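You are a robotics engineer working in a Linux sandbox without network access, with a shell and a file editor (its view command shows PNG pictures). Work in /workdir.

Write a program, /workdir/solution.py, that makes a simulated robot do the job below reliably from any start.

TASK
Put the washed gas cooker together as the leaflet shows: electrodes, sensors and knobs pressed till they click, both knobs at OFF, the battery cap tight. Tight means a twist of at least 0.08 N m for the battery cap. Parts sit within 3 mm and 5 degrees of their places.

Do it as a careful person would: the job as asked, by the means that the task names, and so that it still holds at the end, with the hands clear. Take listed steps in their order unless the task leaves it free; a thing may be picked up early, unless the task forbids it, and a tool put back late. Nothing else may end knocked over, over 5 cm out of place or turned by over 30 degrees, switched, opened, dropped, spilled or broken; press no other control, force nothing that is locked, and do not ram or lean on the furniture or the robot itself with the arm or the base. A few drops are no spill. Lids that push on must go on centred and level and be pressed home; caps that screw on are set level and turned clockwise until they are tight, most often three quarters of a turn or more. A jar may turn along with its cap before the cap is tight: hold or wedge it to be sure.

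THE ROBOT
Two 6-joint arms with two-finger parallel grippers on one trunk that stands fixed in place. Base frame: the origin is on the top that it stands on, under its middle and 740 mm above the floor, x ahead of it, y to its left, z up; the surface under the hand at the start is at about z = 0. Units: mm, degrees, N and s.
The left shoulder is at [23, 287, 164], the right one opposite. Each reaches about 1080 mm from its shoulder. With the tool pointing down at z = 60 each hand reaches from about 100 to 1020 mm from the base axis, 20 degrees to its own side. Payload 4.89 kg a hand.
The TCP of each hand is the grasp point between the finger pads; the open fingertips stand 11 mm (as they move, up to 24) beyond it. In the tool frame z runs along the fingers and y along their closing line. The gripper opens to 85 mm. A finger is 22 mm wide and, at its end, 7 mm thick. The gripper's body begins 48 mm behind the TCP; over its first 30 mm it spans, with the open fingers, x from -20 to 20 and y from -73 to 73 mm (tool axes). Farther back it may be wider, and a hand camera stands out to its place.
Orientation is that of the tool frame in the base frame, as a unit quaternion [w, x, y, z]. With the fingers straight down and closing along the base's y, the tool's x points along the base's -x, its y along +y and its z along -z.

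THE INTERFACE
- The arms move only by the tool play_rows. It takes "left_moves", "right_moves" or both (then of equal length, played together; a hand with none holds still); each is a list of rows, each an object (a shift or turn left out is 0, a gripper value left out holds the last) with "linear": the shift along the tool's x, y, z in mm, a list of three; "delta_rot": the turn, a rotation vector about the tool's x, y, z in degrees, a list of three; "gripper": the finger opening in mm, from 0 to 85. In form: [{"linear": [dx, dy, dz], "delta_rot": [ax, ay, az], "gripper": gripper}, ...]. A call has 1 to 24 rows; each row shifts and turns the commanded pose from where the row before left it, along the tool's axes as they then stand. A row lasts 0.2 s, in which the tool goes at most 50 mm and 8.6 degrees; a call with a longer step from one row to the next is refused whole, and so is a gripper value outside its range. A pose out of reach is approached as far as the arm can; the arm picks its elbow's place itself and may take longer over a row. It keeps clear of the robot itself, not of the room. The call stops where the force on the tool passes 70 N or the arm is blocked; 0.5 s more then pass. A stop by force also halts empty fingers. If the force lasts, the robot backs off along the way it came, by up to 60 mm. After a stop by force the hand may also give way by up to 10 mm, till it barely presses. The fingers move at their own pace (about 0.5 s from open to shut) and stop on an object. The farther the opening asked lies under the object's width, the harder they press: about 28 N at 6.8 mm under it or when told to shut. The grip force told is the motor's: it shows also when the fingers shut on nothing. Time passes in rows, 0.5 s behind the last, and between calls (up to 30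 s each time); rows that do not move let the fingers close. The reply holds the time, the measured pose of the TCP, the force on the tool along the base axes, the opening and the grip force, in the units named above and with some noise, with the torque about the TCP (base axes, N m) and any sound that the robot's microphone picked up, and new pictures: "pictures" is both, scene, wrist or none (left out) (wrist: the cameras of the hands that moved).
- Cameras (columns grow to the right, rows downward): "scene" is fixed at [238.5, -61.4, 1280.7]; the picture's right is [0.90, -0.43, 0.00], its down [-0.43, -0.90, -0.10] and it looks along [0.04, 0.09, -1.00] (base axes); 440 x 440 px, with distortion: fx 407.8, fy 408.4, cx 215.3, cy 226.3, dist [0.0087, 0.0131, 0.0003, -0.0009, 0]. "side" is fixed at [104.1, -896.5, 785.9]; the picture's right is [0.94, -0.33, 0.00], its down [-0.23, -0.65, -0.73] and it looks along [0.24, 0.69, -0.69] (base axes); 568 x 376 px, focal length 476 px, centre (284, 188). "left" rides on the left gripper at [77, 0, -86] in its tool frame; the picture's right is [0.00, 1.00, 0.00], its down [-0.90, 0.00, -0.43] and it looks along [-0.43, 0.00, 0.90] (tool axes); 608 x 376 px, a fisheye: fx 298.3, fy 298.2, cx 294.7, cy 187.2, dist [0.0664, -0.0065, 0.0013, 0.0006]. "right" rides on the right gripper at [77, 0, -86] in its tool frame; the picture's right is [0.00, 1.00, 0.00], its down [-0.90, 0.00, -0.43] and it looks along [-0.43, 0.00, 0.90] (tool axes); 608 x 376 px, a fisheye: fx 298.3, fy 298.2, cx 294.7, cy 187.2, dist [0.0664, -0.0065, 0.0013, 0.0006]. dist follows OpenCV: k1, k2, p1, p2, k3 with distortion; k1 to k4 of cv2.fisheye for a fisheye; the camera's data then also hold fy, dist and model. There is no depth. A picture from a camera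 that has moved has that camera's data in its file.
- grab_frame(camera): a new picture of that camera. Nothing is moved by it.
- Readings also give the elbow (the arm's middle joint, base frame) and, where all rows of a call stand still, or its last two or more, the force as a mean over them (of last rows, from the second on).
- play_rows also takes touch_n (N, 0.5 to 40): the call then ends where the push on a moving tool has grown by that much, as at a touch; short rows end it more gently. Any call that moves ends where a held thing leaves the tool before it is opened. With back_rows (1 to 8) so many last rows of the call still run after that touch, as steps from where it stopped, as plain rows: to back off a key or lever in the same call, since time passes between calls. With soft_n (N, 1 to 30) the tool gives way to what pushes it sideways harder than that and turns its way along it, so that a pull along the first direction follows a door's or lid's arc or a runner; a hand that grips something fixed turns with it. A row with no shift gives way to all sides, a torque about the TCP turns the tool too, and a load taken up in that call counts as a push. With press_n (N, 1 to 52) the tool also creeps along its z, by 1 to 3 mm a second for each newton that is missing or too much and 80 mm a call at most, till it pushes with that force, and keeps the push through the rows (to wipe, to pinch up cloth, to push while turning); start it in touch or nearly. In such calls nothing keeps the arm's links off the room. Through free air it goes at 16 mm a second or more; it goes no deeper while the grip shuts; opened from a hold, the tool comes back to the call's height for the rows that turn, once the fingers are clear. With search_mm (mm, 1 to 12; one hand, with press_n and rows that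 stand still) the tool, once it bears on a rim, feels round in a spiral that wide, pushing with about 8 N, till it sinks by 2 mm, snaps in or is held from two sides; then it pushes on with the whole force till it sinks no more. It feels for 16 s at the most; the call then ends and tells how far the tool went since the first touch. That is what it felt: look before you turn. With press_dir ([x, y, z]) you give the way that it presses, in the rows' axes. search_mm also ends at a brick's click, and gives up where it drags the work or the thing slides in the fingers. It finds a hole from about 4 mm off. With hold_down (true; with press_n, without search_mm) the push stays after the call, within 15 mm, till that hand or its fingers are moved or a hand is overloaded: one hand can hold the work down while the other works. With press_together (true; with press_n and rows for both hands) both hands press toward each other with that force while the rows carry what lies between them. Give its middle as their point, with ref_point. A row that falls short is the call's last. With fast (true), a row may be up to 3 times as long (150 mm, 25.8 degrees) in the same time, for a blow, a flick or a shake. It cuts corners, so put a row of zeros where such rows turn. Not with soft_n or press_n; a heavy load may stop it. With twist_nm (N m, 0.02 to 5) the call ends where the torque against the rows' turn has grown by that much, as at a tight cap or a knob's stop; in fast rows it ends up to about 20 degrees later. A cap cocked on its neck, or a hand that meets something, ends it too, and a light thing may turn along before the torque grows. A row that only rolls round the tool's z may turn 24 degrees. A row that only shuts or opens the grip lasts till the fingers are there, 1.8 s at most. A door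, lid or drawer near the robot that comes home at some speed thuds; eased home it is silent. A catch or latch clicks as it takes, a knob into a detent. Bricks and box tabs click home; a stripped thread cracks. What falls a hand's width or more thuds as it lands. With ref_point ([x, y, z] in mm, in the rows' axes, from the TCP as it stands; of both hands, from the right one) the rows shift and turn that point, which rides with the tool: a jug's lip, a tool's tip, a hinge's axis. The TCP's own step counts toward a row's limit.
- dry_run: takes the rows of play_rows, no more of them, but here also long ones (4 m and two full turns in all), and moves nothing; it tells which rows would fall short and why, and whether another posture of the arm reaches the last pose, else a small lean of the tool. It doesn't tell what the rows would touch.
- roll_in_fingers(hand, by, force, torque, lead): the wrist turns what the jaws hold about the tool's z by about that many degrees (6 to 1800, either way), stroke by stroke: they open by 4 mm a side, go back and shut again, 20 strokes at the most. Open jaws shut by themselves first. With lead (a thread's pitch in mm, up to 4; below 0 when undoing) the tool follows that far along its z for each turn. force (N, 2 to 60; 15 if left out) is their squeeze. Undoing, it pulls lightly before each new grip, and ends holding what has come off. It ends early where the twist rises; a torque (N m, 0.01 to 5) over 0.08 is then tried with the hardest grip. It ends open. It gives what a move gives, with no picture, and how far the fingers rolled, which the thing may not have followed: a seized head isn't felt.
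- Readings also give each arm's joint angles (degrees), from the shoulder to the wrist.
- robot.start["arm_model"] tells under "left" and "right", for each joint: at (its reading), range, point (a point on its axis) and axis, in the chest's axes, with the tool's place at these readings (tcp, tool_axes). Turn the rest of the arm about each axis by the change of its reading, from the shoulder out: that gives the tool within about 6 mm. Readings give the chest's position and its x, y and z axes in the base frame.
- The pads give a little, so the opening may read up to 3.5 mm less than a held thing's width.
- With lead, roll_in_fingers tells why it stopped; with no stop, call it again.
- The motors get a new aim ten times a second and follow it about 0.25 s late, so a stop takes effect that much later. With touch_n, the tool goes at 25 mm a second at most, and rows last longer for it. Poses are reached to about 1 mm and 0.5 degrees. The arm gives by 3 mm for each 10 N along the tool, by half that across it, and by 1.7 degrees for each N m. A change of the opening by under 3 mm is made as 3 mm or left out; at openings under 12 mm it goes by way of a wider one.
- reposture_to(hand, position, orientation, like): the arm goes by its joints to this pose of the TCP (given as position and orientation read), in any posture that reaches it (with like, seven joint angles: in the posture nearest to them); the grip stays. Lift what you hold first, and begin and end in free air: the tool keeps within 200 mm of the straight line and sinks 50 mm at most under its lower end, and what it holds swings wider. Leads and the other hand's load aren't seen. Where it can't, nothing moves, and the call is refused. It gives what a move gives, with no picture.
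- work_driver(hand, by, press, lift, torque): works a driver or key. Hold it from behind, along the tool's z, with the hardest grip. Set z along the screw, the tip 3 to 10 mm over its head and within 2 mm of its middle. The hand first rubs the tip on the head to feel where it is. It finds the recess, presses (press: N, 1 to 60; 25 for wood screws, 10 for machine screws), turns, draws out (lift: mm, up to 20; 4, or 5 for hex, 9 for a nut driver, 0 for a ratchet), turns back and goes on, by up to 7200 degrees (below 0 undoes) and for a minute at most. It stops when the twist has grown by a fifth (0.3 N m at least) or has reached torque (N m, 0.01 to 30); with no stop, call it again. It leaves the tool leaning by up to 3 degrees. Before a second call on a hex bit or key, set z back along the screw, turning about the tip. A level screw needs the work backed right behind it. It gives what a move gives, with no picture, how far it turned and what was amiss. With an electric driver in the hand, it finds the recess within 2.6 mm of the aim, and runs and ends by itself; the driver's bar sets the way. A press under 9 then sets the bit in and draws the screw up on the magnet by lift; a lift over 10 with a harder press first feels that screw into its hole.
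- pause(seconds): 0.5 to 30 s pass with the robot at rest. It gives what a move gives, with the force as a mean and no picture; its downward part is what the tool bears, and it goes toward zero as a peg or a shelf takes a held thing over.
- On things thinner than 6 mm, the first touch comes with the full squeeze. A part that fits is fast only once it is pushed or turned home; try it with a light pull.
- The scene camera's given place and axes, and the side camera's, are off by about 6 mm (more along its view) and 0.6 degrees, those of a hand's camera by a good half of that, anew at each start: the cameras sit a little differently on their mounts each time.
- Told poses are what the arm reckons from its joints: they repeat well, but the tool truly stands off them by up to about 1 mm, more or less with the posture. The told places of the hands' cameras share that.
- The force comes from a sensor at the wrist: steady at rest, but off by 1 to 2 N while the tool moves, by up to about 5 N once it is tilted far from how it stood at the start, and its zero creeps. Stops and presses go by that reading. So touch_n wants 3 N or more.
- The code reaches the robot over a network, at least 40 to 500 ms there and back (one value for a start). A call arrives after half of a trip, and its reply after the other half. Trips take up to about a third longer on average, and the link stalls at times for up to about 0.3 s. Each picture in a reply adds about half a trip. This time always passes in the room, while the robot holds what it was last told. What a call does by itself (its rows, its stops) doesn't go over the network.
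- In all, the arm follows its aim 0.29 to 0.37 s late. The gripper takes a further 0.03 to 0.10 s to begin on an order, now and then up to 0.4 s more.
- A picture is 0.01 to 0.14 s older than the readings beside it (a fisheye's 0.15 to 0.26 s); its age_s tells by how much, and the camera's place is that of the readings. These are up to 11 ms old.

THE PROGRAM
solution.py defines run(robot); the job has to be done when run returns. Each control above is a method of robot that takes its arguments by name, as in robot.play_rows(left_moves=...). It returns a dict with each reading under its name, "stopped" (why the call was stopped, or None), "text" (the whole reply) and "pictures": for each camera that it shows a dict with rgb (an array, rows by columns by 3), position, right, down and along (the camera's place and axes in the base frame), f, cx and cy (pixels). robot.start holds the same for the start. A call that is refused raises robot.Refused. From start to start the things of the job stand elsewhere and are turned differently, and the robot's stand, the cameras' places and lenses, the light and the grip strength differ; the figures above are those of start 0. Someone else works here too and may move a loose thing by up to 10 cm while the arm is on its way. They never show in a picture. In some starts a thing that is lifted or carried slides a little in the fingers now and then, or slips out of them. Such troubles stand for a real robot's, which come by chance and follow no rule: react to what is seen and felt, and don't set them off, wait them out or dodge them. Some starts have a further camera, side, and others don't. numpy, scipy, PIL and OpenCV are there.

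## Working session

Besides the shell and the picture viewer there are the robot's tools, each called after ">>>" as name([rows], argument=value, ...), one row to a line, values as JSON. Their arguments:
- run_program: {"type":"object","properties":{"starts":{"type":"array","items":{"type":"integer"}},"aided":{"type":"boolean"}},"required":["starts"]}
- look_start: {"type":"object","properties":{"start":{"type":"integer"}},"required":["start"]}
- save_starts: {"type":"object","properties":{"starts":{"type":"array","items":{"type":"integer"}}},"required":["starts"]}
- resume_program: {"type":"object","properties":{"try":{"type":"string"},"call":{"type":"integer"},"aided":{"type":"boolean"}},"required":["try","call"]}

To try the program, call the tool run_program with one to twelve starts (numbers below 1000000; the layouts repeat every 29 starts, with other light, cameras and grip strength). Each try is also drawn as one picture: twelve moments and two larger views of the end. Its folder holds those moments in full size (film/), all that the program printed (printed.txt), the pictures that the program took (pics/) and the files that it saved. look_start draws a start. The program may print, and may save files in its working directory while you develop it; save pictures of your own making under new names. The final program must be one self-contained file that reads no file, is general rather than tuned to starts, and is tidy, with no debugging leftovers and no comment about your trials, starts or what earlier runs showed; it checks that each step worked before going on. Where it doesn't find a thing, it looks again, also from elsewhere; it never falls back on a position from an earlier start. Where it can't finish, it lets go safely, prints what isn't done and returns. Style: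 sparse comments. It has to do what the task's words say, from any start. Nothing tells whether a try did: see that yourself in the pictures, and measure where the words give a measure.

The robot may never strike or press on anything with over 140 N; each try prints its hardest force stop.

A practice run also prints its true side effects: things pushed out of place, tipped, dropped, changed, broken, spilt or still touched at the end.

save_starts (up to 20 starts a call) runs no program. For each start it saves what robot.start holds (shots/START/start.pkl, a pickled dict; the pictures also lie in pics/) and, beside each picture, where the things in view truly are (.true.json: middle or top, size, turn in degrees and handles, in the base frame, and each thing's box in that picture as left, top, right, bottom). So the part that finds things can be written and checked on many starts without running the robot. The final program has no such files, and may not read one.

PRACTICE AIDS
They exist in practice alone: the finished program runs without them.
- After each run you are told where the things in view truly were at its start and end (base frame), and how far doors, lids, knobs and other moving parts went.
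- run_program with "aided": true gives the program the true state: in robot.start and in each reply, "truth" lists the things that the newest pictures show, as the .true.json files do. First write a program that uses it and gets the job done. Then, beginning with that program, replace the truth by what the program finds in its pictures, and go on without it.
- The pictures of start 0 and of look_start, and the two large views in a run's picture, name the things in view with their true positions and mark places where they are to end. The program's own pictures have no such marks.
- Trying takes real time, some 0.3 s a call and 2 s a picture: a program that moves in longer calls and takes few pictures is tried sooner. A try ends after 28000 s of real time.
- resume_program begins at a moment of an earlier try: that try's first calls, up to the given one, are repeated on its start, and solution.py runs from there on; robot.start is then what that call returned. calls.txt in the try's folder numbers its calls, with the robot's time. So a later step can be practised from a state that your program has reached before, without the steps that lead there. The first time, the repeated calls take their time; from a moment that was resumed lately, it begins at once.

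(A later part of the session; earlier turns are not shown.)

```bash
cd /workdir && for s in 3 5 7 8 9 10 11 12 13 14 16; do echo "-- $s"; awk '/^== /{on=($2==4||$2==5)} on' runs/018_start$s/debug.txt | grep "^  at\|^  shut\|^  lifted\|left the tool\|in hand\|^  plan\|INJ\|  down\|seated" | sed 's/  */ /g; s/\[ /[/g; s/ \]/]/g' | awk '/plan/{printf "\n%s %s bk%s",substr($2,1,1),substr($3,1,1),$11} /^ at/{printf " at%s,%s,%s",$2,$3,$4} /shut/{printf " w%s",$NF} /lifted/{printf " %s",$(NF-1)} /left the tool/{printf " DROP%s r%s",$1,$6} /INJ/{printf " inj"} /in hand/{printf " ih %s/%s %s w%s",$6,$(NF-1),$(NF-2),$NF} /down/{printf " d%s",$4} /seated/{printf " s%s,%s %s",$5,$6,$8}' | tr -d '[]'; echo; done 2>&1 | grep -v '^$' | cut -c1-150
```

```text
-- 3
d l bk85 at-0.4,0.1,-0.4 w5.3 DROP#190 rin 0.0
d l bk85 at0.,-0.,-0.4 w5.5 5.5 ih 0.52/0.61 -2.4 w5.5 d2.7 s0.9,1.3 0.64
d l bk85 at-0.6,-0.2,-0.9 w5.5 5.5 inj
-- 5
d l bk85 at-0.7,-0.3,0. w6.0 6.0 ih 0.5/0.49 -2.9 w6.0 d-0.8 s0.7,-1.4 0.58
d l bk85 at-0.8,0.1,-0.3 w6.0 6.0 ih 0.65/0.66 -1.5 w6.0 d-0.7 s-3.2,1.6 0.59
-- 7
d r bk85 at-0.6,-0.7,-0.2 w6.0 5.6 ih 0.33/0.36 -3.1 w5.6 d1.3 s1.4,1.1 0.65
d r bk85 at0.2,0.4,0.5 w5.6 5.6 ih 0.38/0.46 -4.7 w5.6 d0.5 s1.8,0.8 0.63
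-- 8
d l bk85 at-0.2,-0.1,-0.1 w5.1 5.1 ih 0.32/0.35 -3. w5.1 d0.9 s1.3,1.2 0.68
d l bk85 at0.,0.1,0.6 w6.1 6.1 inj
s l bk85 at-0.2,0.6,-0.6 w6.1 6.1
d l bk85 at0.3,0.8,0.4 w5.6 5.6 ih 0.67/0.73 -1.7 w5.6 d-0.2 s-1.5,1.3 0.7
-- 9
d l bk85 at0.2,0.7,-0.2 w5.6 5.6 ih 0.37/0.52 -4.5 w5.6 d1.3 s0.2,-1.9 0.62
d l bk85 at0.6,-0.8,-0.3 w5.9 5.9 ih 0.68/0.64 -1.3 w5.9 d-1.2 s0.6,-1.6 0.63
-- 10
d l bk85 at-0.8,-0.5,-0.7 w5.8 5.8 inj
s l bk85 at-0.2,-0.5,0.4 w6.1 6.1 inj
s l bk85 at-0.3,0.1,0. w5.8 5.8
d l bk85 at-0.4,-0.6,-0.1 w6.1 5.8 ih 0.66/0.5 -3.1 w5.8 d1.9 s-1.7,-0.7 0.7
d r bk85 at-0.4,0.3,-0.1 w6.1 5.8 ih 0.32/0.45 -4.3 w5.8 d1.4 s1.4,-1.5 0.64
-- 11
d l bk85 at-0.9,-0.8,0. w6.0 6.0 ih 0.61/0.5 -2.1 w6.0 d3.4 s1.7,0.8 0.67
d l bk85 at0.2,-0.4,-0.6 w6.0 6.0 inj
s l bk85 at0.3,0.3,-0.1 w5.7 5.7
d l bk85 at-0.3,-0.5,-0.9 w5.7 5.7 inj
d l bk85 at-0.3,-0.2,0.7 w6.5 6.5 ih 0.32/0.35 -1.9 w6.5 d1.6 s-1.,-1.2 0.6
-- 12
d r bk85 at-0.9,0.,0.1 w5.6 5.6 DROP#319 rin
d r bk85 at0.,0.1,-0.2 w5.6 5.6 inj
d l bk22 at0.6,-0.1,-0.4 w5.3 5.3 ih 0.3/0.42 -7.2 w5.3 d1. s-0.4,1.3 0.55
d l bk85 at-0.3,-0.8,-0.1 w6.0 5.6 inj
s l bk85 at-0.4,-0.1,0. w6.0 6.0
d l bk85 at-0.3,-0.3,-0.1 w5.6 5.6 ih 0.28/0.38 -8. w4.8 d7.6 ih 0.35/0.49 -4.2 w4.8 DROP#394 rrow
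d l bk85 at0.3,0.3,0.1 w6.5 6.5 ih 0.34/0.45 -5.1 w6.5 d-0.4 s-0.1,1.7 0.61
-- 13
d l bk85 at-0.4,0.7,0.4 w5.2 5.2 ih 0.2/0.28 -2.7 w5.2 d5.4 s1.3,0.6 0.58
d l bk85 at0.1,-0.3,-0.1 w5.7 5.7 inj
s l bk85 at-0.2,0.3,-0.7 w6.0 6.0
d l bk85 at-0.5,0.1,0.2 w6.0 6.0 ih 0.41/0.47 -3.3 w6.0 d-0.4 s-1.6,-1.3 0.58
-- 14
d r bk85 at-0.3,0.,-0.2 w5.8 5.8 inj
d r bk22 at-0.,0.5,0.5 w6.1 6.1 ih 0.26/0.4 -8.1 w6.1 d1.5 s-0.9,1.3 0.53
d r bk85 at0.4,0.2,-0.5 w5.8 6.4 inj
d r bk85 at-0.7,-0.1,-0.2 w5.8 5.8 ih 0.31/0.5 -6.4 w5.8 d-3.2 s1.1,1.6 0.62
-- 16
d r bk85 at-0.5,0.9,-0.6 w5.3 5.3 inj
d r bk85 at-0.2,0.1,-0.9 w5.3 DROP#280 rin 0.0
d r bk85 at0.,0.2,-0.1 w5.5 5.5 DROP#292 rin
d l bk22 at-0.,-0.2,-0.3 w5.5 5.5 ih 0.26/0.35 -7.1 w5.5 d1.6 s1.3,0.1 0.54
d l bk85 at0.2,0.2,-0. w5.5 5.5 inj
d r bk85 at-0.3,0.1,0.5 w6.4 6.0 ih 0.3/0.38 -2.8 w6.0 d-0.7 s2.2,-0.2 0.63
```

```bash
cd /workdir; ls; wc -l src/*.py dev/*.py | tail -70; cat build.sh
```

```text
__pycache__
build.sh
data
dev
mont.py
old
pics
runs
shots
solution.py
src
start0
v
    93 src/a_geom.py
   195 src/b_arm.py
   195 src/c_view.py
   435 src/d_parts.py
   179 src/e_find.py
   149 src/f_hand.py
    87 src/g_bench.py
   201 src/h_scout.py
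   148 src/hh_track.py
   137 src/i_plan.py
   327 src/j_job.py
    45 dev/base0.py
    15 dev/e1.py
    55 dev/e2.py
    17 dev/e3.py
    29 dev/e4.py
    10 dev/e5.py
     3 dev/ed.py
    37 dev/exp_common.py
    33 dev/geo.py
    16 dev/inhand.py
     9 dev/known0.py
   224 dev/load.py
    26 dev/m_body.py
    25 dev/m_parts.py
    35 dev/m_parts2.py
     6 dev/mkdata.py
    13 dev/pics.py
    73 dev/spy.py
    42 dev/story.py
    98 dev/sv.py
    22 dev/t1.py
     9 dev/t10.py
    36 dev/t11.py
     7 dev/t12.py
    12 dev/t13.py
    25 dev/t14.py
    20 dev/t15.py
    10 dev/t16.py
     8 dev/t17.py
    13 dev/t18.py
    10 dev/t19.py
    17 dev/t2.py
    18 dev/t20.py
    19 dev/t21.py
     8 dev/t22.py
     9 dev/t23.py
     9 dev/t24.py
    10 dev/t25.py
     8 dev/t26.py
    10 dev/t27.py
     7 dev/t28.py
     9 dev/t29.py
    10 dev/t3.py
     9 dev/t30.py
    25 dev/t31.py
     9 dev/t32.py
    10 dev/t33.py
    26 dev/t4.py
     8 dev/t5.py
    14 dev/t6.py
     8 dev/t7.py
     7 dev/t8.py
    12 dev/t9.py
     8 dev/t_fk.py
  3399 total
#!/bin/bash
cd /workdir; cat src/*.py "$@" > solution.py; python3 -m py_compile solution.py
```

```bash
cd /workdir; cat src/a_geom.py src/b_arm.py src/c_view.py
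```

```text
"""Puts the washed gas cooker together, step by step as its leaflet shows. Units: mm, degrees, N."""
import copy
import itertools
from contextlib import suppress
from dataclasses import dataclass, replace

import cv2
import numpy as np
from scipy.optimize import linear_sum_assignment
from scipy.spatial.transform import Rotation

X, Y, Z = np.eye(3)


class Trouble(Exception):
    """A step did not work out."""


# ---------------------------------------------------------------- frames

def frame(position=(0, 0, 0), rotvec=(0, 0, 0)):
    T = np.eye(4)
    T[:3, :3] = cv2.Rodrigues(np.radians(np.asarray(rotvec, float)))[0]
    T[:3, 3] = position
    return T


def shift(x=0, y=0, z=0):
    return frame((x, y, z))


def turn(axis, angle):
    return frame(rotvec=axis * angle)


def upright(x, y, z=0, yaw=0):
    return frame((x, y, z), Z * yaw)


def inverse(T):
    out = np.eye(4)
    out[:3, :3] = T[:3, :3].T
    out[:3, 3] = -T[:3, :3].T @ T[:3, 3]
    return out


def apply(T, points):
    return np.asarray(points, float) @ T[:3, :3].T + T[:3, 3]


def rotvec_of(T):
    return Rotation.from_matrix(T[:3, :3]).as_rotvec(degrees=True)


def heading_of(vector):
    return np.degrees(np.arctan2(vector[1], vector[0]))


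def tilt_of(T):
    return np.degrees(np.arccos(np.clip(T[2, 2], -1, 1)))


def wrap(angle, period=360):
    return (angle + period / 2) % period - period / 2


def norm(v, axis=-1):
    return np.linalg.norm(v, axis=axis)


def gap(A, B):
    """Distance and angle between two poses."""
    D = inverse(A) @ B
    return norm(D[:3, 3]), norm(rotvec_of(D))


def between(A, B, share, turn_share=None):
    D = inverse(A) @ B
    return A @ frame(D[:3, 3] * share, rotvec_of(D) * (share if turn_share is None else turn_share))


def line(A, B, step, angle=6):
    far, turned = gap(A, B)
    n = int(max(1, np.ceil(far / step), np.ceil(turned / angle)))
    return [between(A, B, (i + 1) / n) for i in range(n)]


def compass(angles):
    a = np.radians(np.asarray(angles, float))
    return np.stack([np.cos(a), np.sin(a), 0 * a], -1)


DOWN = turn(Y, 180)


# ---------------------------------------------------------------- the arms and the room round them

MAST = np.array([[0, 0, 15, 57], [35, 0, 65, 42], [-45, 0, 65, 55], [0, 0, 65, 50]]
                + [[-10, 0, z, 34] for z in range(110, 800, 35)], float)


def fingertip(width):
    """How far the fingertips stand beyond the TCP."""
    return np.sqrt(57.15 ** 2 - (width / 2 - 5) ** 2) - 32.9


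def hand_balls(width):
    """The hand as balls (x, y, z, radius) in the tool frame."""
    tip, half = fingertip(width), width / 2
    balls = [(0, 0, -108, 44), (82, 0, -98, 24), (55, 0, -116, 16), (-44, 0, -100, 26)]
    for s in (-1, 1):
        balls += [(0, s * 22, -70, 26), (0, s * 50, -62, 24), (0, s * (half / 2 + 30), tip / 2 - 52, 22),
                  (0, s * (half + 15), tip - 48, 20), (0, s * (half + 8), tip - 27, 9),
                  (0, s * (half + 8), tip - 13, 6)]
        balls += [(x, s * (half + y), tip - z, 0) for x in (-11, -5.5, 0, 5.5, 11)
                  for y, z in ((0, 0), (7, 0), (0, 11), (7, 11), (3.5, 24))]
    return np.array(balls, float)


class Arm:
    """Kinematics of one arm, elbow up. The left arm is the mirror image of the right one."""
    SHOULDER, UPPER, FORE, SIDE, WRIST, TOOL = 138, 425, 392.2, 134, 100, 242

    def __init__(self, model, chest):
        self.base = np.array(model['point'][0]) + chest
        self.mirror = np.array([1, np.sign(model['axis'][0][2]), 1])
        self.low, self.high = np.delete(np.array(model['range']), 2, 0).T + [[4], [-4]]
        self.low[[2, 4]], self.high[[2, 4]] = (12, 22), (156, 158)
        self.column = np.array([[*self.base[:2], z, r] for z, r in ((10, 77), (60, 66), (115, 63), (175, 63))])

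    def _links(self, Q):
        a = np.radians(np.atleast_2d(Q)).T[:, :, None]
        zero = 0 * a[0]
        ahead = np.hstack([np.cos(a[0]), np.sin(a[0]), zero])
        side = np.hstack([-np.sin(a[0]), np.cos(a[0]), zero])
        upper, fore, wrist, under = (np.sin(t) * ahead + np.cos(t) * Z for t in (
            a[1], a[1] + a[2], a[1] + a[2] - a[3] + np.pi / 2, a[1] + a[2] - a[3] + np.pi))
        z = np.sin(a[4]) * under + np.cos(a[4]) * side
        x = -np.cos(a[5]) * wrist + np.sin(a[5]) * np.cross(z, -wrist)
        side, upper, fore, wrist, x, z = (v * self.mirror for v in (side, upper, fore, wrist, x, z))
        T = np.tile(np.eye(4), (len(x), 1, 1))
        T[:, :3, :3] = np.stack([x, np.cross(z, x), z], -1)
        T[:, :3, 3] = (self.base + self.UPPER * upper + self.FORE * fore + self.SIDE * side
                       + self.WRIST * wrist + self.TOOL * z)
        return T, side, upper, fore, wrist, z

    def tool(self, q):
        return self._links(q)[0][0]

    def joints(self, T):
        """The joint angles for a tool pose, or None."""
        x, z = T[:3, 0] * self.mirror, T[:3, 2] * self.mirror
        v = (T[:3, 3] - self.base) * self.mirror - self.TOOL * z
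        reach = np.hypot(v[0], v[1])
        if reach < self.SIDE + 45:
            return None
        q0 = np.arctan2(v[1], v[0]) - np.arcsin(self.SIDE / reach)
        ahead, side = np.array([np.cos(q0), np.sin(q0), 0]), np.array([-np.sin(q0), np.cos(q0), 0])
        pitch = np.arctan2(-z @ ahead, -z[2])
        wrist = np.cos(pitch) * ahead - np.sin(pitch) * Z
        u, w = v @ ahead - self.WRIST * np.cos(pitch), v[2] + self.WRIST * np.sin(pitch)
        cos_elbow = (u * u + w * w - self.UPPER ** 2 - self.FORE ** 2) / (2 * self.UPPER * self.FORE)
        if abs(cos_elbow) >= 1:
            return None
        q2 = np.arccos(cos_elbow)
        q1 = np.arctan2(u, w) - np.arctan2(self.FORE * np.sin(q2), self.UPPER + self.FORE * cos_elbow)
        q = np.degrees([q0, q1, q2, q1 + q2 - pitch, np.arccos(np.clip(z @ side, -1, 1)),
                        np.arctan2(x @ np.cross(z, -wrist), -x @ wrist)])
        q[0] = wrap(q[0])
        return q if np.all((q > self.low) & (q < self.high)) else None

    def balls(self, Q, tool_balls):
        """Balls of the upper arm, of the forearm and wrist, and of the hand, for each row of Q."""
        T, side, upper, fore, wrist, z = self._links(Q)
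        elbow = self.base + self.UPPER * upper
        bend = elbow + self.FORE * fore
        cross = bend + self.SIDE * side + self.WRIST * wrist
        near = [(self.base + 70 * side, 62), (self.base + self.SHOULDER * side, 68)]
        near += [(self.base + self.SHOULDER * side + t * upper, 56) for t in np.arange(60, 400, 60)]
        near += [(elbow + t * side, r) for t, r in ((self.SHOULDER, 68), (70, 62), (7, 64))]
        far = [(elbow + 7 * side + t * fore, 44) for t in np.arange(70, 380, 50)]
        far += [(bend + t * side, 50) for t in (0, 60, self.SIDE)]
        far += [(cross + t * wrist, 46) for t in (-118, -50)] + [(cross + t * z, 46) for t in (-18, 30, 85)]
        groups = [np.stack([np.column_stack([p, np.full(len(p), r)]) for p, r in g], 1) for g in (near, far)]
        hand = np.repeat(tool_balls[None], len(T), 0)
        hand[..., :3] = np.einsum('nij,kj->nki', T[:, :3, :3], tool_balls[:, :3]) + T[:, None, :3, 3]
        return groups + [hand]


def ball_gap(a, b):
    """Smallest gap between two sets of balls, for each leading index."""
    p, q = a[..., :3], np.swapaxes(b[..., :3], -1, -2)
    squares = (p * p).sum(-1, keepdims=True) + (q * q).sum(-2, keepdims=True) - 2 * p @ q
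    return (np.sqrt(np.abs(squares)) - a[..., :, None, 3] - b[..., None, :, 3]).min((-1, -2))


def solid_gap(beside, above):
    return np.hypot(np.maximum(beside, 0), np.maximum(above, 0)) + np.minimum(np.maximum(beside, above), 0)


@dataclass
class Room:
    """Obstacles: posts (x, y, bore, radius, top), convex blocks (planes, top), balls and a floor."""
    posts: np.ndarray
    blocks: list
    balls: np.ndarray
    floor: float

    def clearance(self, balls, landing=False):
        """At a landing the pads' corners (balls of no size) may come close to what is under them."""
        p, r = balls[..., :3], balls[..., 3]
        stretch = np.where(landing & (r == 0), 30, 1)
        d = (p[..., 2] - self.floor) * stretch
        for planes, top in self.blocks:
            d = np.minimum(d, solid_gap((p @ planes[:, :3].T - planes[:, 3]).max(-1), (p[..., 2] - top) * stretch))
        for x, y, bore, radius, top in self.posts:
            near = (p[..., 2] - r < top + 30) & (np.abs(p[..., 1] - y) - r < radius + 60)
            if near.any():
                radial = np.hypot(*(p[near][:, :2] - [x, y]).T)
                radial = np.maximum(radial - radius, (bore or -99) - radial)
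                d[near] = np.minimum(d[near], solid_gap(radial, (p[near][:, 2] - top) * stretch[near]))
        large = r.reshape(-1, r.shape[-1])[0] > 0
        others = ball_gap(balls[..., large | (np.arange(len(large)) % 4 == 0), :], self.balls)
        return np.minimum((d - r).min(-1), others - 4)


def block(T, top, *planes):
    """A convex obstacle from its top and planes (normal, point) given in the frame T."""
    normals = [T[:3, :3] @ n / norm(n) for n, _ in planes]
    return np.array([[*n, n @ apply(T, p)] for n, (_, p) in zip(normals, planes)]), top


def arm_clearance(arm, Q, tool_balls, room, landing=False):
    """How far the arm stays from the room and from itself, for each row of Q."""
    near, far, hand = arm.balls(Q, tool_balls)
    own = np.concatenate([near[:, :8], np.repeat(arm.column[None], len(near), 0)], 1)
    links = np.concatenate([near, far], 1)
    links[:, 2:, 3] += 8
    links[:, :4, 2] += 90  # nothing on the table reaches up to a shoulder
    return np.min([room.clearance(links), room.clearance(hand, landing), ball_gap(hand, own) - 22,
                   ball_gap(far[:, 5:], own) - 20, ball_gap(hand[:, 1:4], far[:, :9]) - 12], 0)


def joint_path(stations, step=3.0):
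    out = [stations[0]]
    for a, b in zip(stations, stations[1:]):
        n = int(np.ceil(np.abs((b - a) * [1.5, 1.2, 1, 0.7, 0.7, 0.45]).max() / step + 1e-6))
        out += [a + (b - a) * (i + 1) / n for i in range(n)]
    return np.array(out)


def plan_path(arm, start, goal, clearance, rng):
    """Joint-space stations from start to goal that keep clear, or None."""
    ends = clearance(np.array([start, goal]))

    def free(stations, margin):
        Q = joint_path(stations)
        allowed = np.minimum(margin, np.minimum(*(end - 1 + 1.5 * np.abs(Q - q).max(1)
                                                  for end, q in zip(ends, (start, goal)))))
        return np.all(clearance(Q) >= allowed)

    def lifted(q, height):
        T = arm.tool(q)
        top = arm.joints(shift(z=max(0, height - T[2, 3])) @ T)
        return q if top is None else top

    for margin, height in itertools.product((20, 9), (0, 120, 160, 200, 250, 320, 400)):
        stations = [start, lifted(start, height), lifted(goal, height), goal]
        if free(stations, margin):
            return stations
    trees = [[[start]], [[goal]]]
    for i in range(500):
        mine, other = trees[i % 2], trees[1 - i % 2]
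        aim = start + (goal - start) * rng.uniform() + rng.normal(0, [30, 25, 20, 30, 15, 40])
        aim = np.clip(aim, arm.low, arm.high)
        trail = min(mine, key=lambda t: norm(t[-1] - aim))
        aim = trail[-1] + (aim - trail[-1]) * min(1, 35 / norm(aim - trail[-1]))
        if arm.joints(arm.tool(aim)) is None or not free([trail[-1], aim], 10):
            continue
        mine.append(trail + [aim])
        back = min(other, key=lambda t: norm(t[-1] - aim))
        if free([aim, back[-1]], 10):
            stations = (mine[-1] + back[::-1])[::1 - 2 * (i % 2)]
            for k in range(len(stations) - 2, 0, -1):
                if free([stations[k - 1], stations[k + 1]], 10):
                    del stations[k]
            return stations
    return None


# ---------------------------------------------------------------- pictures

def sample(image, uv):
    flat = np.asarray(uv, np.float32).reshape(-1, 1, 2) if np.ndim(uv) != 3 else uv.astype(np.float32)
    return cv2.remap(image, flat, None, cv2.INTER_LINEAR).reshape(np.shape(uv)[:-1] + image.shape[2:])


def hue_of(rgb):
    """Redness and yellowness as log ratios: shadows hardly change them."""
    logs = np.log(rgb + 10)
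    return logs[..., :2] - logs[..., 1:]


class View:
    """A picture with its camera. The mount is a small correction of the camera's told pose."""

    def __init__(self, picture, tool=None):
        self.rgb = picture['rgb'].astype(np.float32)
        self.told = np.eye(4)
        self.told[:3] = np.column_stack([picture[k] for k in ('right', 'down', 'along', 'position')])
        self.focal = np.array([picture['f'], picture.get('fy', picture['f'])])
        self.centre = np.array([picture['cx'], picture['cy']])
        self.fisheye = picture.get('model') == 'fisheye'
        self.dist = np.array(picture.get('dist', np.zeros(5)), float)
        self.tool = tool
        self.free = np.zeros(self.rgb.shape[:2], np.uint8)
        self.free[4:-4, 4:-4] = 1
        self.remount(np.zeros(6))

    def remount(self, mount):
        self.pose = self.told @ frame(mount[:3], mount[3:])
        self.eye = self.pose[:3, 3]

    def project(self, points):
        x, y, z = np.moveaxis((points - self.eye) @ self.pose[:3, :3], -1, 0)
        k, r = self.dist, np.hypot(x, y) + 1e-9
        angle = np.minimum(np.arctan2(r, z), 1.4 if self.fisheye else 1.1)
        if self.fisheye:
            s = angle * np.polyval([*k[::-1], 1], angle ** 2) / r
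            a, b = x * s, y * s
        else:
            a, b, r2 = x * np.tan(angle) / r, y * np.tan(angle) / r, np.tan(angle) ** 2
            s = np.polyval([k[4], k[1], k[0], 1], r2)
            a, b = (a * s + 2 * k[2] * a * b + k[3] * (r2 + 2 * a * a),
                    b * s + 2 * k[3] * a * b + k[2] * (r2 + 2 * b * b))
        return np.stack([a, b], -1) * self.focal + self.centre

    def shows(self, points):
        return sample(self.free * np.float32(1), self.project(points)) > 0.99

    def hide_balls(self, balls):
        for ball, uv in zip(balls, self.project(balls[:, :3])):
            v = ball[:3] - self.eye
            if v @ self.pose[:3, 2] > 0 and norm(v) > 1.3 * ball[3]:
                a = np.cross(v, self.pose[:3, 1] + 1e-3)
                rim = compass(np.arange(0, 360, 30))[:, :2] @ [a / norm(a), np.cross(v, a) / norm(v) / norm(a)]
                self.hide(ball[:3] + rim * ball[3] * 1.08)

    def hide(self, points):
        cv2.fillConvexPoly(self.free, cv2.convexHull(self.project(points).round().astype(np.int32)), 0)

    def without(self, *pieces):
        view = copy.copy(self)
        view.free = self.free.copy()
        for points in pieces:
            view.hide(points)
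        return view

    def hide_fingers(self, width):
        tip, half = fingertip(width), width / 2
        for s in (-1, 1):
            pad = [(x, y, z) for x in (-12, 12) for y in (half - 1, half + 8.5) for z in (tip + 1, tip - 38)]
            back = [(x, y, z) for x in (-8, 8) for y in (half + 6, half + 16) for z in (tip - 5, tip - 38)]
            links = [(x, y, z) for x in (-21, 21) for y, z in (
                (half - 1, tip - 37), (half + 36, tip - 37), (78, -62), (60, -90), (2, -90), (2, -55))]
            for corners in (pad, back, links):
                self.hide(apply(self.tool, np.array(corners) * [1, s, 1]))


# ---------------------------------------------------------------- fitting shapes to the edges in pictures

def circle(radius, z, centre=(0, 0), count=None):
    """Edge points with their tangents, as rows of six."""
    out = compass(np.linspace(0, 360, count or int(np.clip(radius * 3, 20, 96)), endpoint=False))
    return np.hstack([out * radius + [*centre, z], np.cross(Z, out)])


def segment(a, b, pitch=3.0):
    a, b = np.array(a, float), np.array(b, float)
    n = int(max(2, norm(b - a) / pitch))
    return np.hstack([a + np.outer((np.arange(n) + 0.5) / n, b - a), np.tile((b - a) / norm(b - a), (n, 1))])


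def moved(T, edges):
    return np.hstack([apply(T, edges[:, :3]), edges[:, 3:] @ T[:3, :3].T])


class Shape:
    """A solid of revolution about z, given by its profile of (radius, z), counter-clockwise."""

    def __init__(self, *profile):
        self.profile = p = np.array(profile, float)
        self.radius, self.height = p.max(0)
        self.bore = p[:, 0].min()
        grid = np.stack(np.meshgrid(np.arange(0, self.radius + 1, 0.25), np.arange(-1, self.height + 1, 0.25)), -1)
        outline = np.vstack([p, p[::-1] * [-1, 1]] if self.bore == 0 else [p]).astype(np.float32)
        self.solid = np.array([[cv2.pointPolygonTest(outline, tuple(q), True) > 0.15 for q in row] for row in grid])
        before, after = p - np.roll(p, 1, 0), np.roll(p, -1, 0) - p
        convex = (before[:, 0] * after[:, 1] > before[:, 1] * after[:, 0]) & (p[:, 0] > 0)
        self.circles = np.vstack([circle(r, z) for r, z in p[convex]])
        self.walls = [(r, z, dr / dz, dz) for (r, z), (dr, dz) in zip(p, after) if dz > 4 and abs(dr) < dz / 8 and r]

    def posts(self, foot):
        steps = [(r, z) for r, z in self.profile if np.all(self.profile >= [r, z], 1).sum() == 1]
        return [(*foot[:2], self.bore * (self.bore > 30), r, foot[2] + z) for r, z in steps]

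    def covers(self, points):
        column = np.minimum(np.hypot(points[..., 0], points[..., 1]) * 4 + 0.5, self.solid.shape[1] - 1)
        row = np.clip(points[..., 2] * 4 + 4.5, 0, self.solid.shape[0] - 1)
        return self.solid[row.astype(int), column.astype(int)]

    def in_sight(self, points, eye):
        rays = (eye - points) / norm(eye - points)[:, None]
        steps = np.arange(1, min(2 * self.radius + self.height, self.height / (abs(rays[:, 2]).min() + 0.01)), 1.2)
        return ~self.covers(points[:, None] + steps[:, None] * rays[:, None]).any(1)

    def edges(self, eye):
        """The rims and flanks that an eye sees."""
        edges, away = [self.circles], np.hypot(*eye[:2])
        for r, z, taper, height in self.walls:
            if away > r + 0.15 * abs(eye[2]):
                half = np.degrees(np.arccos(np.clip((r + taper * (eye[2] - z)) / away, -1, 1)))
                for out in compass(heading_of(eye) + np.array([half, -half])):
                    edges.append(segment(*(out * (r + taper * h) + Z * (z + h) for h in (0.7, height - 0.7)), 1.2))
        edges = np.vstack(edges)
        return edges[self.in_sight(edges[:, :3], eye)]


def seek_edges(view, points, tangents, span):
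    """Looks across each expected edge; gives pixel, normal, offset of the edge found, and a weight."""
    uv = view.project(points)
    along = view.project(points + 0.5 * tangents) - uv
    along /= norm(along)[:, None] + 1e-9
    normal = along[:, ::-1] * [1, -1]
    steps = np.arange(-span - 1.5, span + 1.6, 0.5)
    lines = uv[:, None] + steps[:, None] * normal[:, None]
    profile = sum(sample(view.rgb, lines + t * along[:, None]) for t in (-1, 0, 1)) / 3
    change = profile[:, 4:] - profile[:, :-4]
    level = profile.mean((1, 2))[:, None] + 40
    slope = np.sqrt((change ** 2).mean(-1) + 3 * change.var(-1)) / level
    steps = steps[2:-2]
    peak = (slope[:, 1:-1] >= slope[:, 2:]) & (slope[:, 1:-1] >= slope[:, :-2])
    merit = peak * slope[:, 1:-1] ** 0.7 * np.exp(-0.8 * (steps[1:-1] / span) ** 2)
    i, rows = merit.argmax(1) + 1, np.arange(len(uv))
    a, b, c = slope[rows, i - 1], slope[rows, i], slope[rows, i + 1]
    offset = steps[i] + 0.25 * np.clip((c - a) / (2 * b - a - c + 1e-6), -1, 1)
    seen = sample(view.free * np.float32(1), uv) > 0.99
    seen &= sample(view.free * np.float32(1), uv + offset[:, None] * normal) > 0.99
    return uv, normal, offset, seen * (merit.max(1) > 0) * b ** 2 / (b ** 2 + 0.06 ** 2), seen


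def fit(views, edges, pose_of, start, loose, spans=(5, 3, 2, 1.5, 1.5), prepare=None):
    """Fits parameters so that edges(eye), placed at pose_of(x), meet the edges in the pictures.

    Gives the parameters, the share of the visible edges that were met, and the share that was visible."""
    start, loose = np.array(start, float), np.array(loose, float)
    x = start.copy()

    def pixels(x, shapes):
        if prepare:
            prepare(x)
        return np.vstack([v.project(apply(pose_of(x), s[:, :3])) for v, s in zip(views, shapes)])

    for span in spans:
        T = pose_of(x)
        shapes = [edges(apply(inverse(T), v.eye)) for v in views]
        found = [seek_edges(v, apply(T, s[:, :3]), s[:, 3:] @ T[:3, :3].T, span) for v, s in zip(views, shapes)]
        uv, normal, offset, weight, seen = (np.concatenate(f) for f in zip(*found))
        J = np.stack([((pixels(x + d, shapes) - uv) * normal).sum(1) / 0.05 for d in np.eye(len(x)) * 0.05], 1)
        step, prior = np.zeros(len(x)), (0.7 / loose) ** 2
        for scale in (1, 0.5, 0.3, 0.3):
            w = weight / (1 + ((offset - J @ step) / (scale * span)) ** 2) ** 2
            step = np.linalg.solve(J.T * w @ J + np.diag(prior), J.T * w @ offset + prior * (start - x))
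        x = x + step
        pixels(x, shapes)
    met = weight * (np.abs(offset - J @ step) < 1)
    return x, met.sum() / max(seen.sum(), 1), seen.mean()


def refine(views, edges, T, loose, spans=(5, 3, 2, 1.5, 1.5)):
    """Fits a pose; loose tells how far it may be off along and about its own axes."""
    x, met, seen = fit(views, edges, lambda x: T @ frame(x[:3], x[3:]), np.zeros(6), np.maximum(loose, 1e-3), spans)
    return T @ frame(x[:3], x[3:]), met, seen
```

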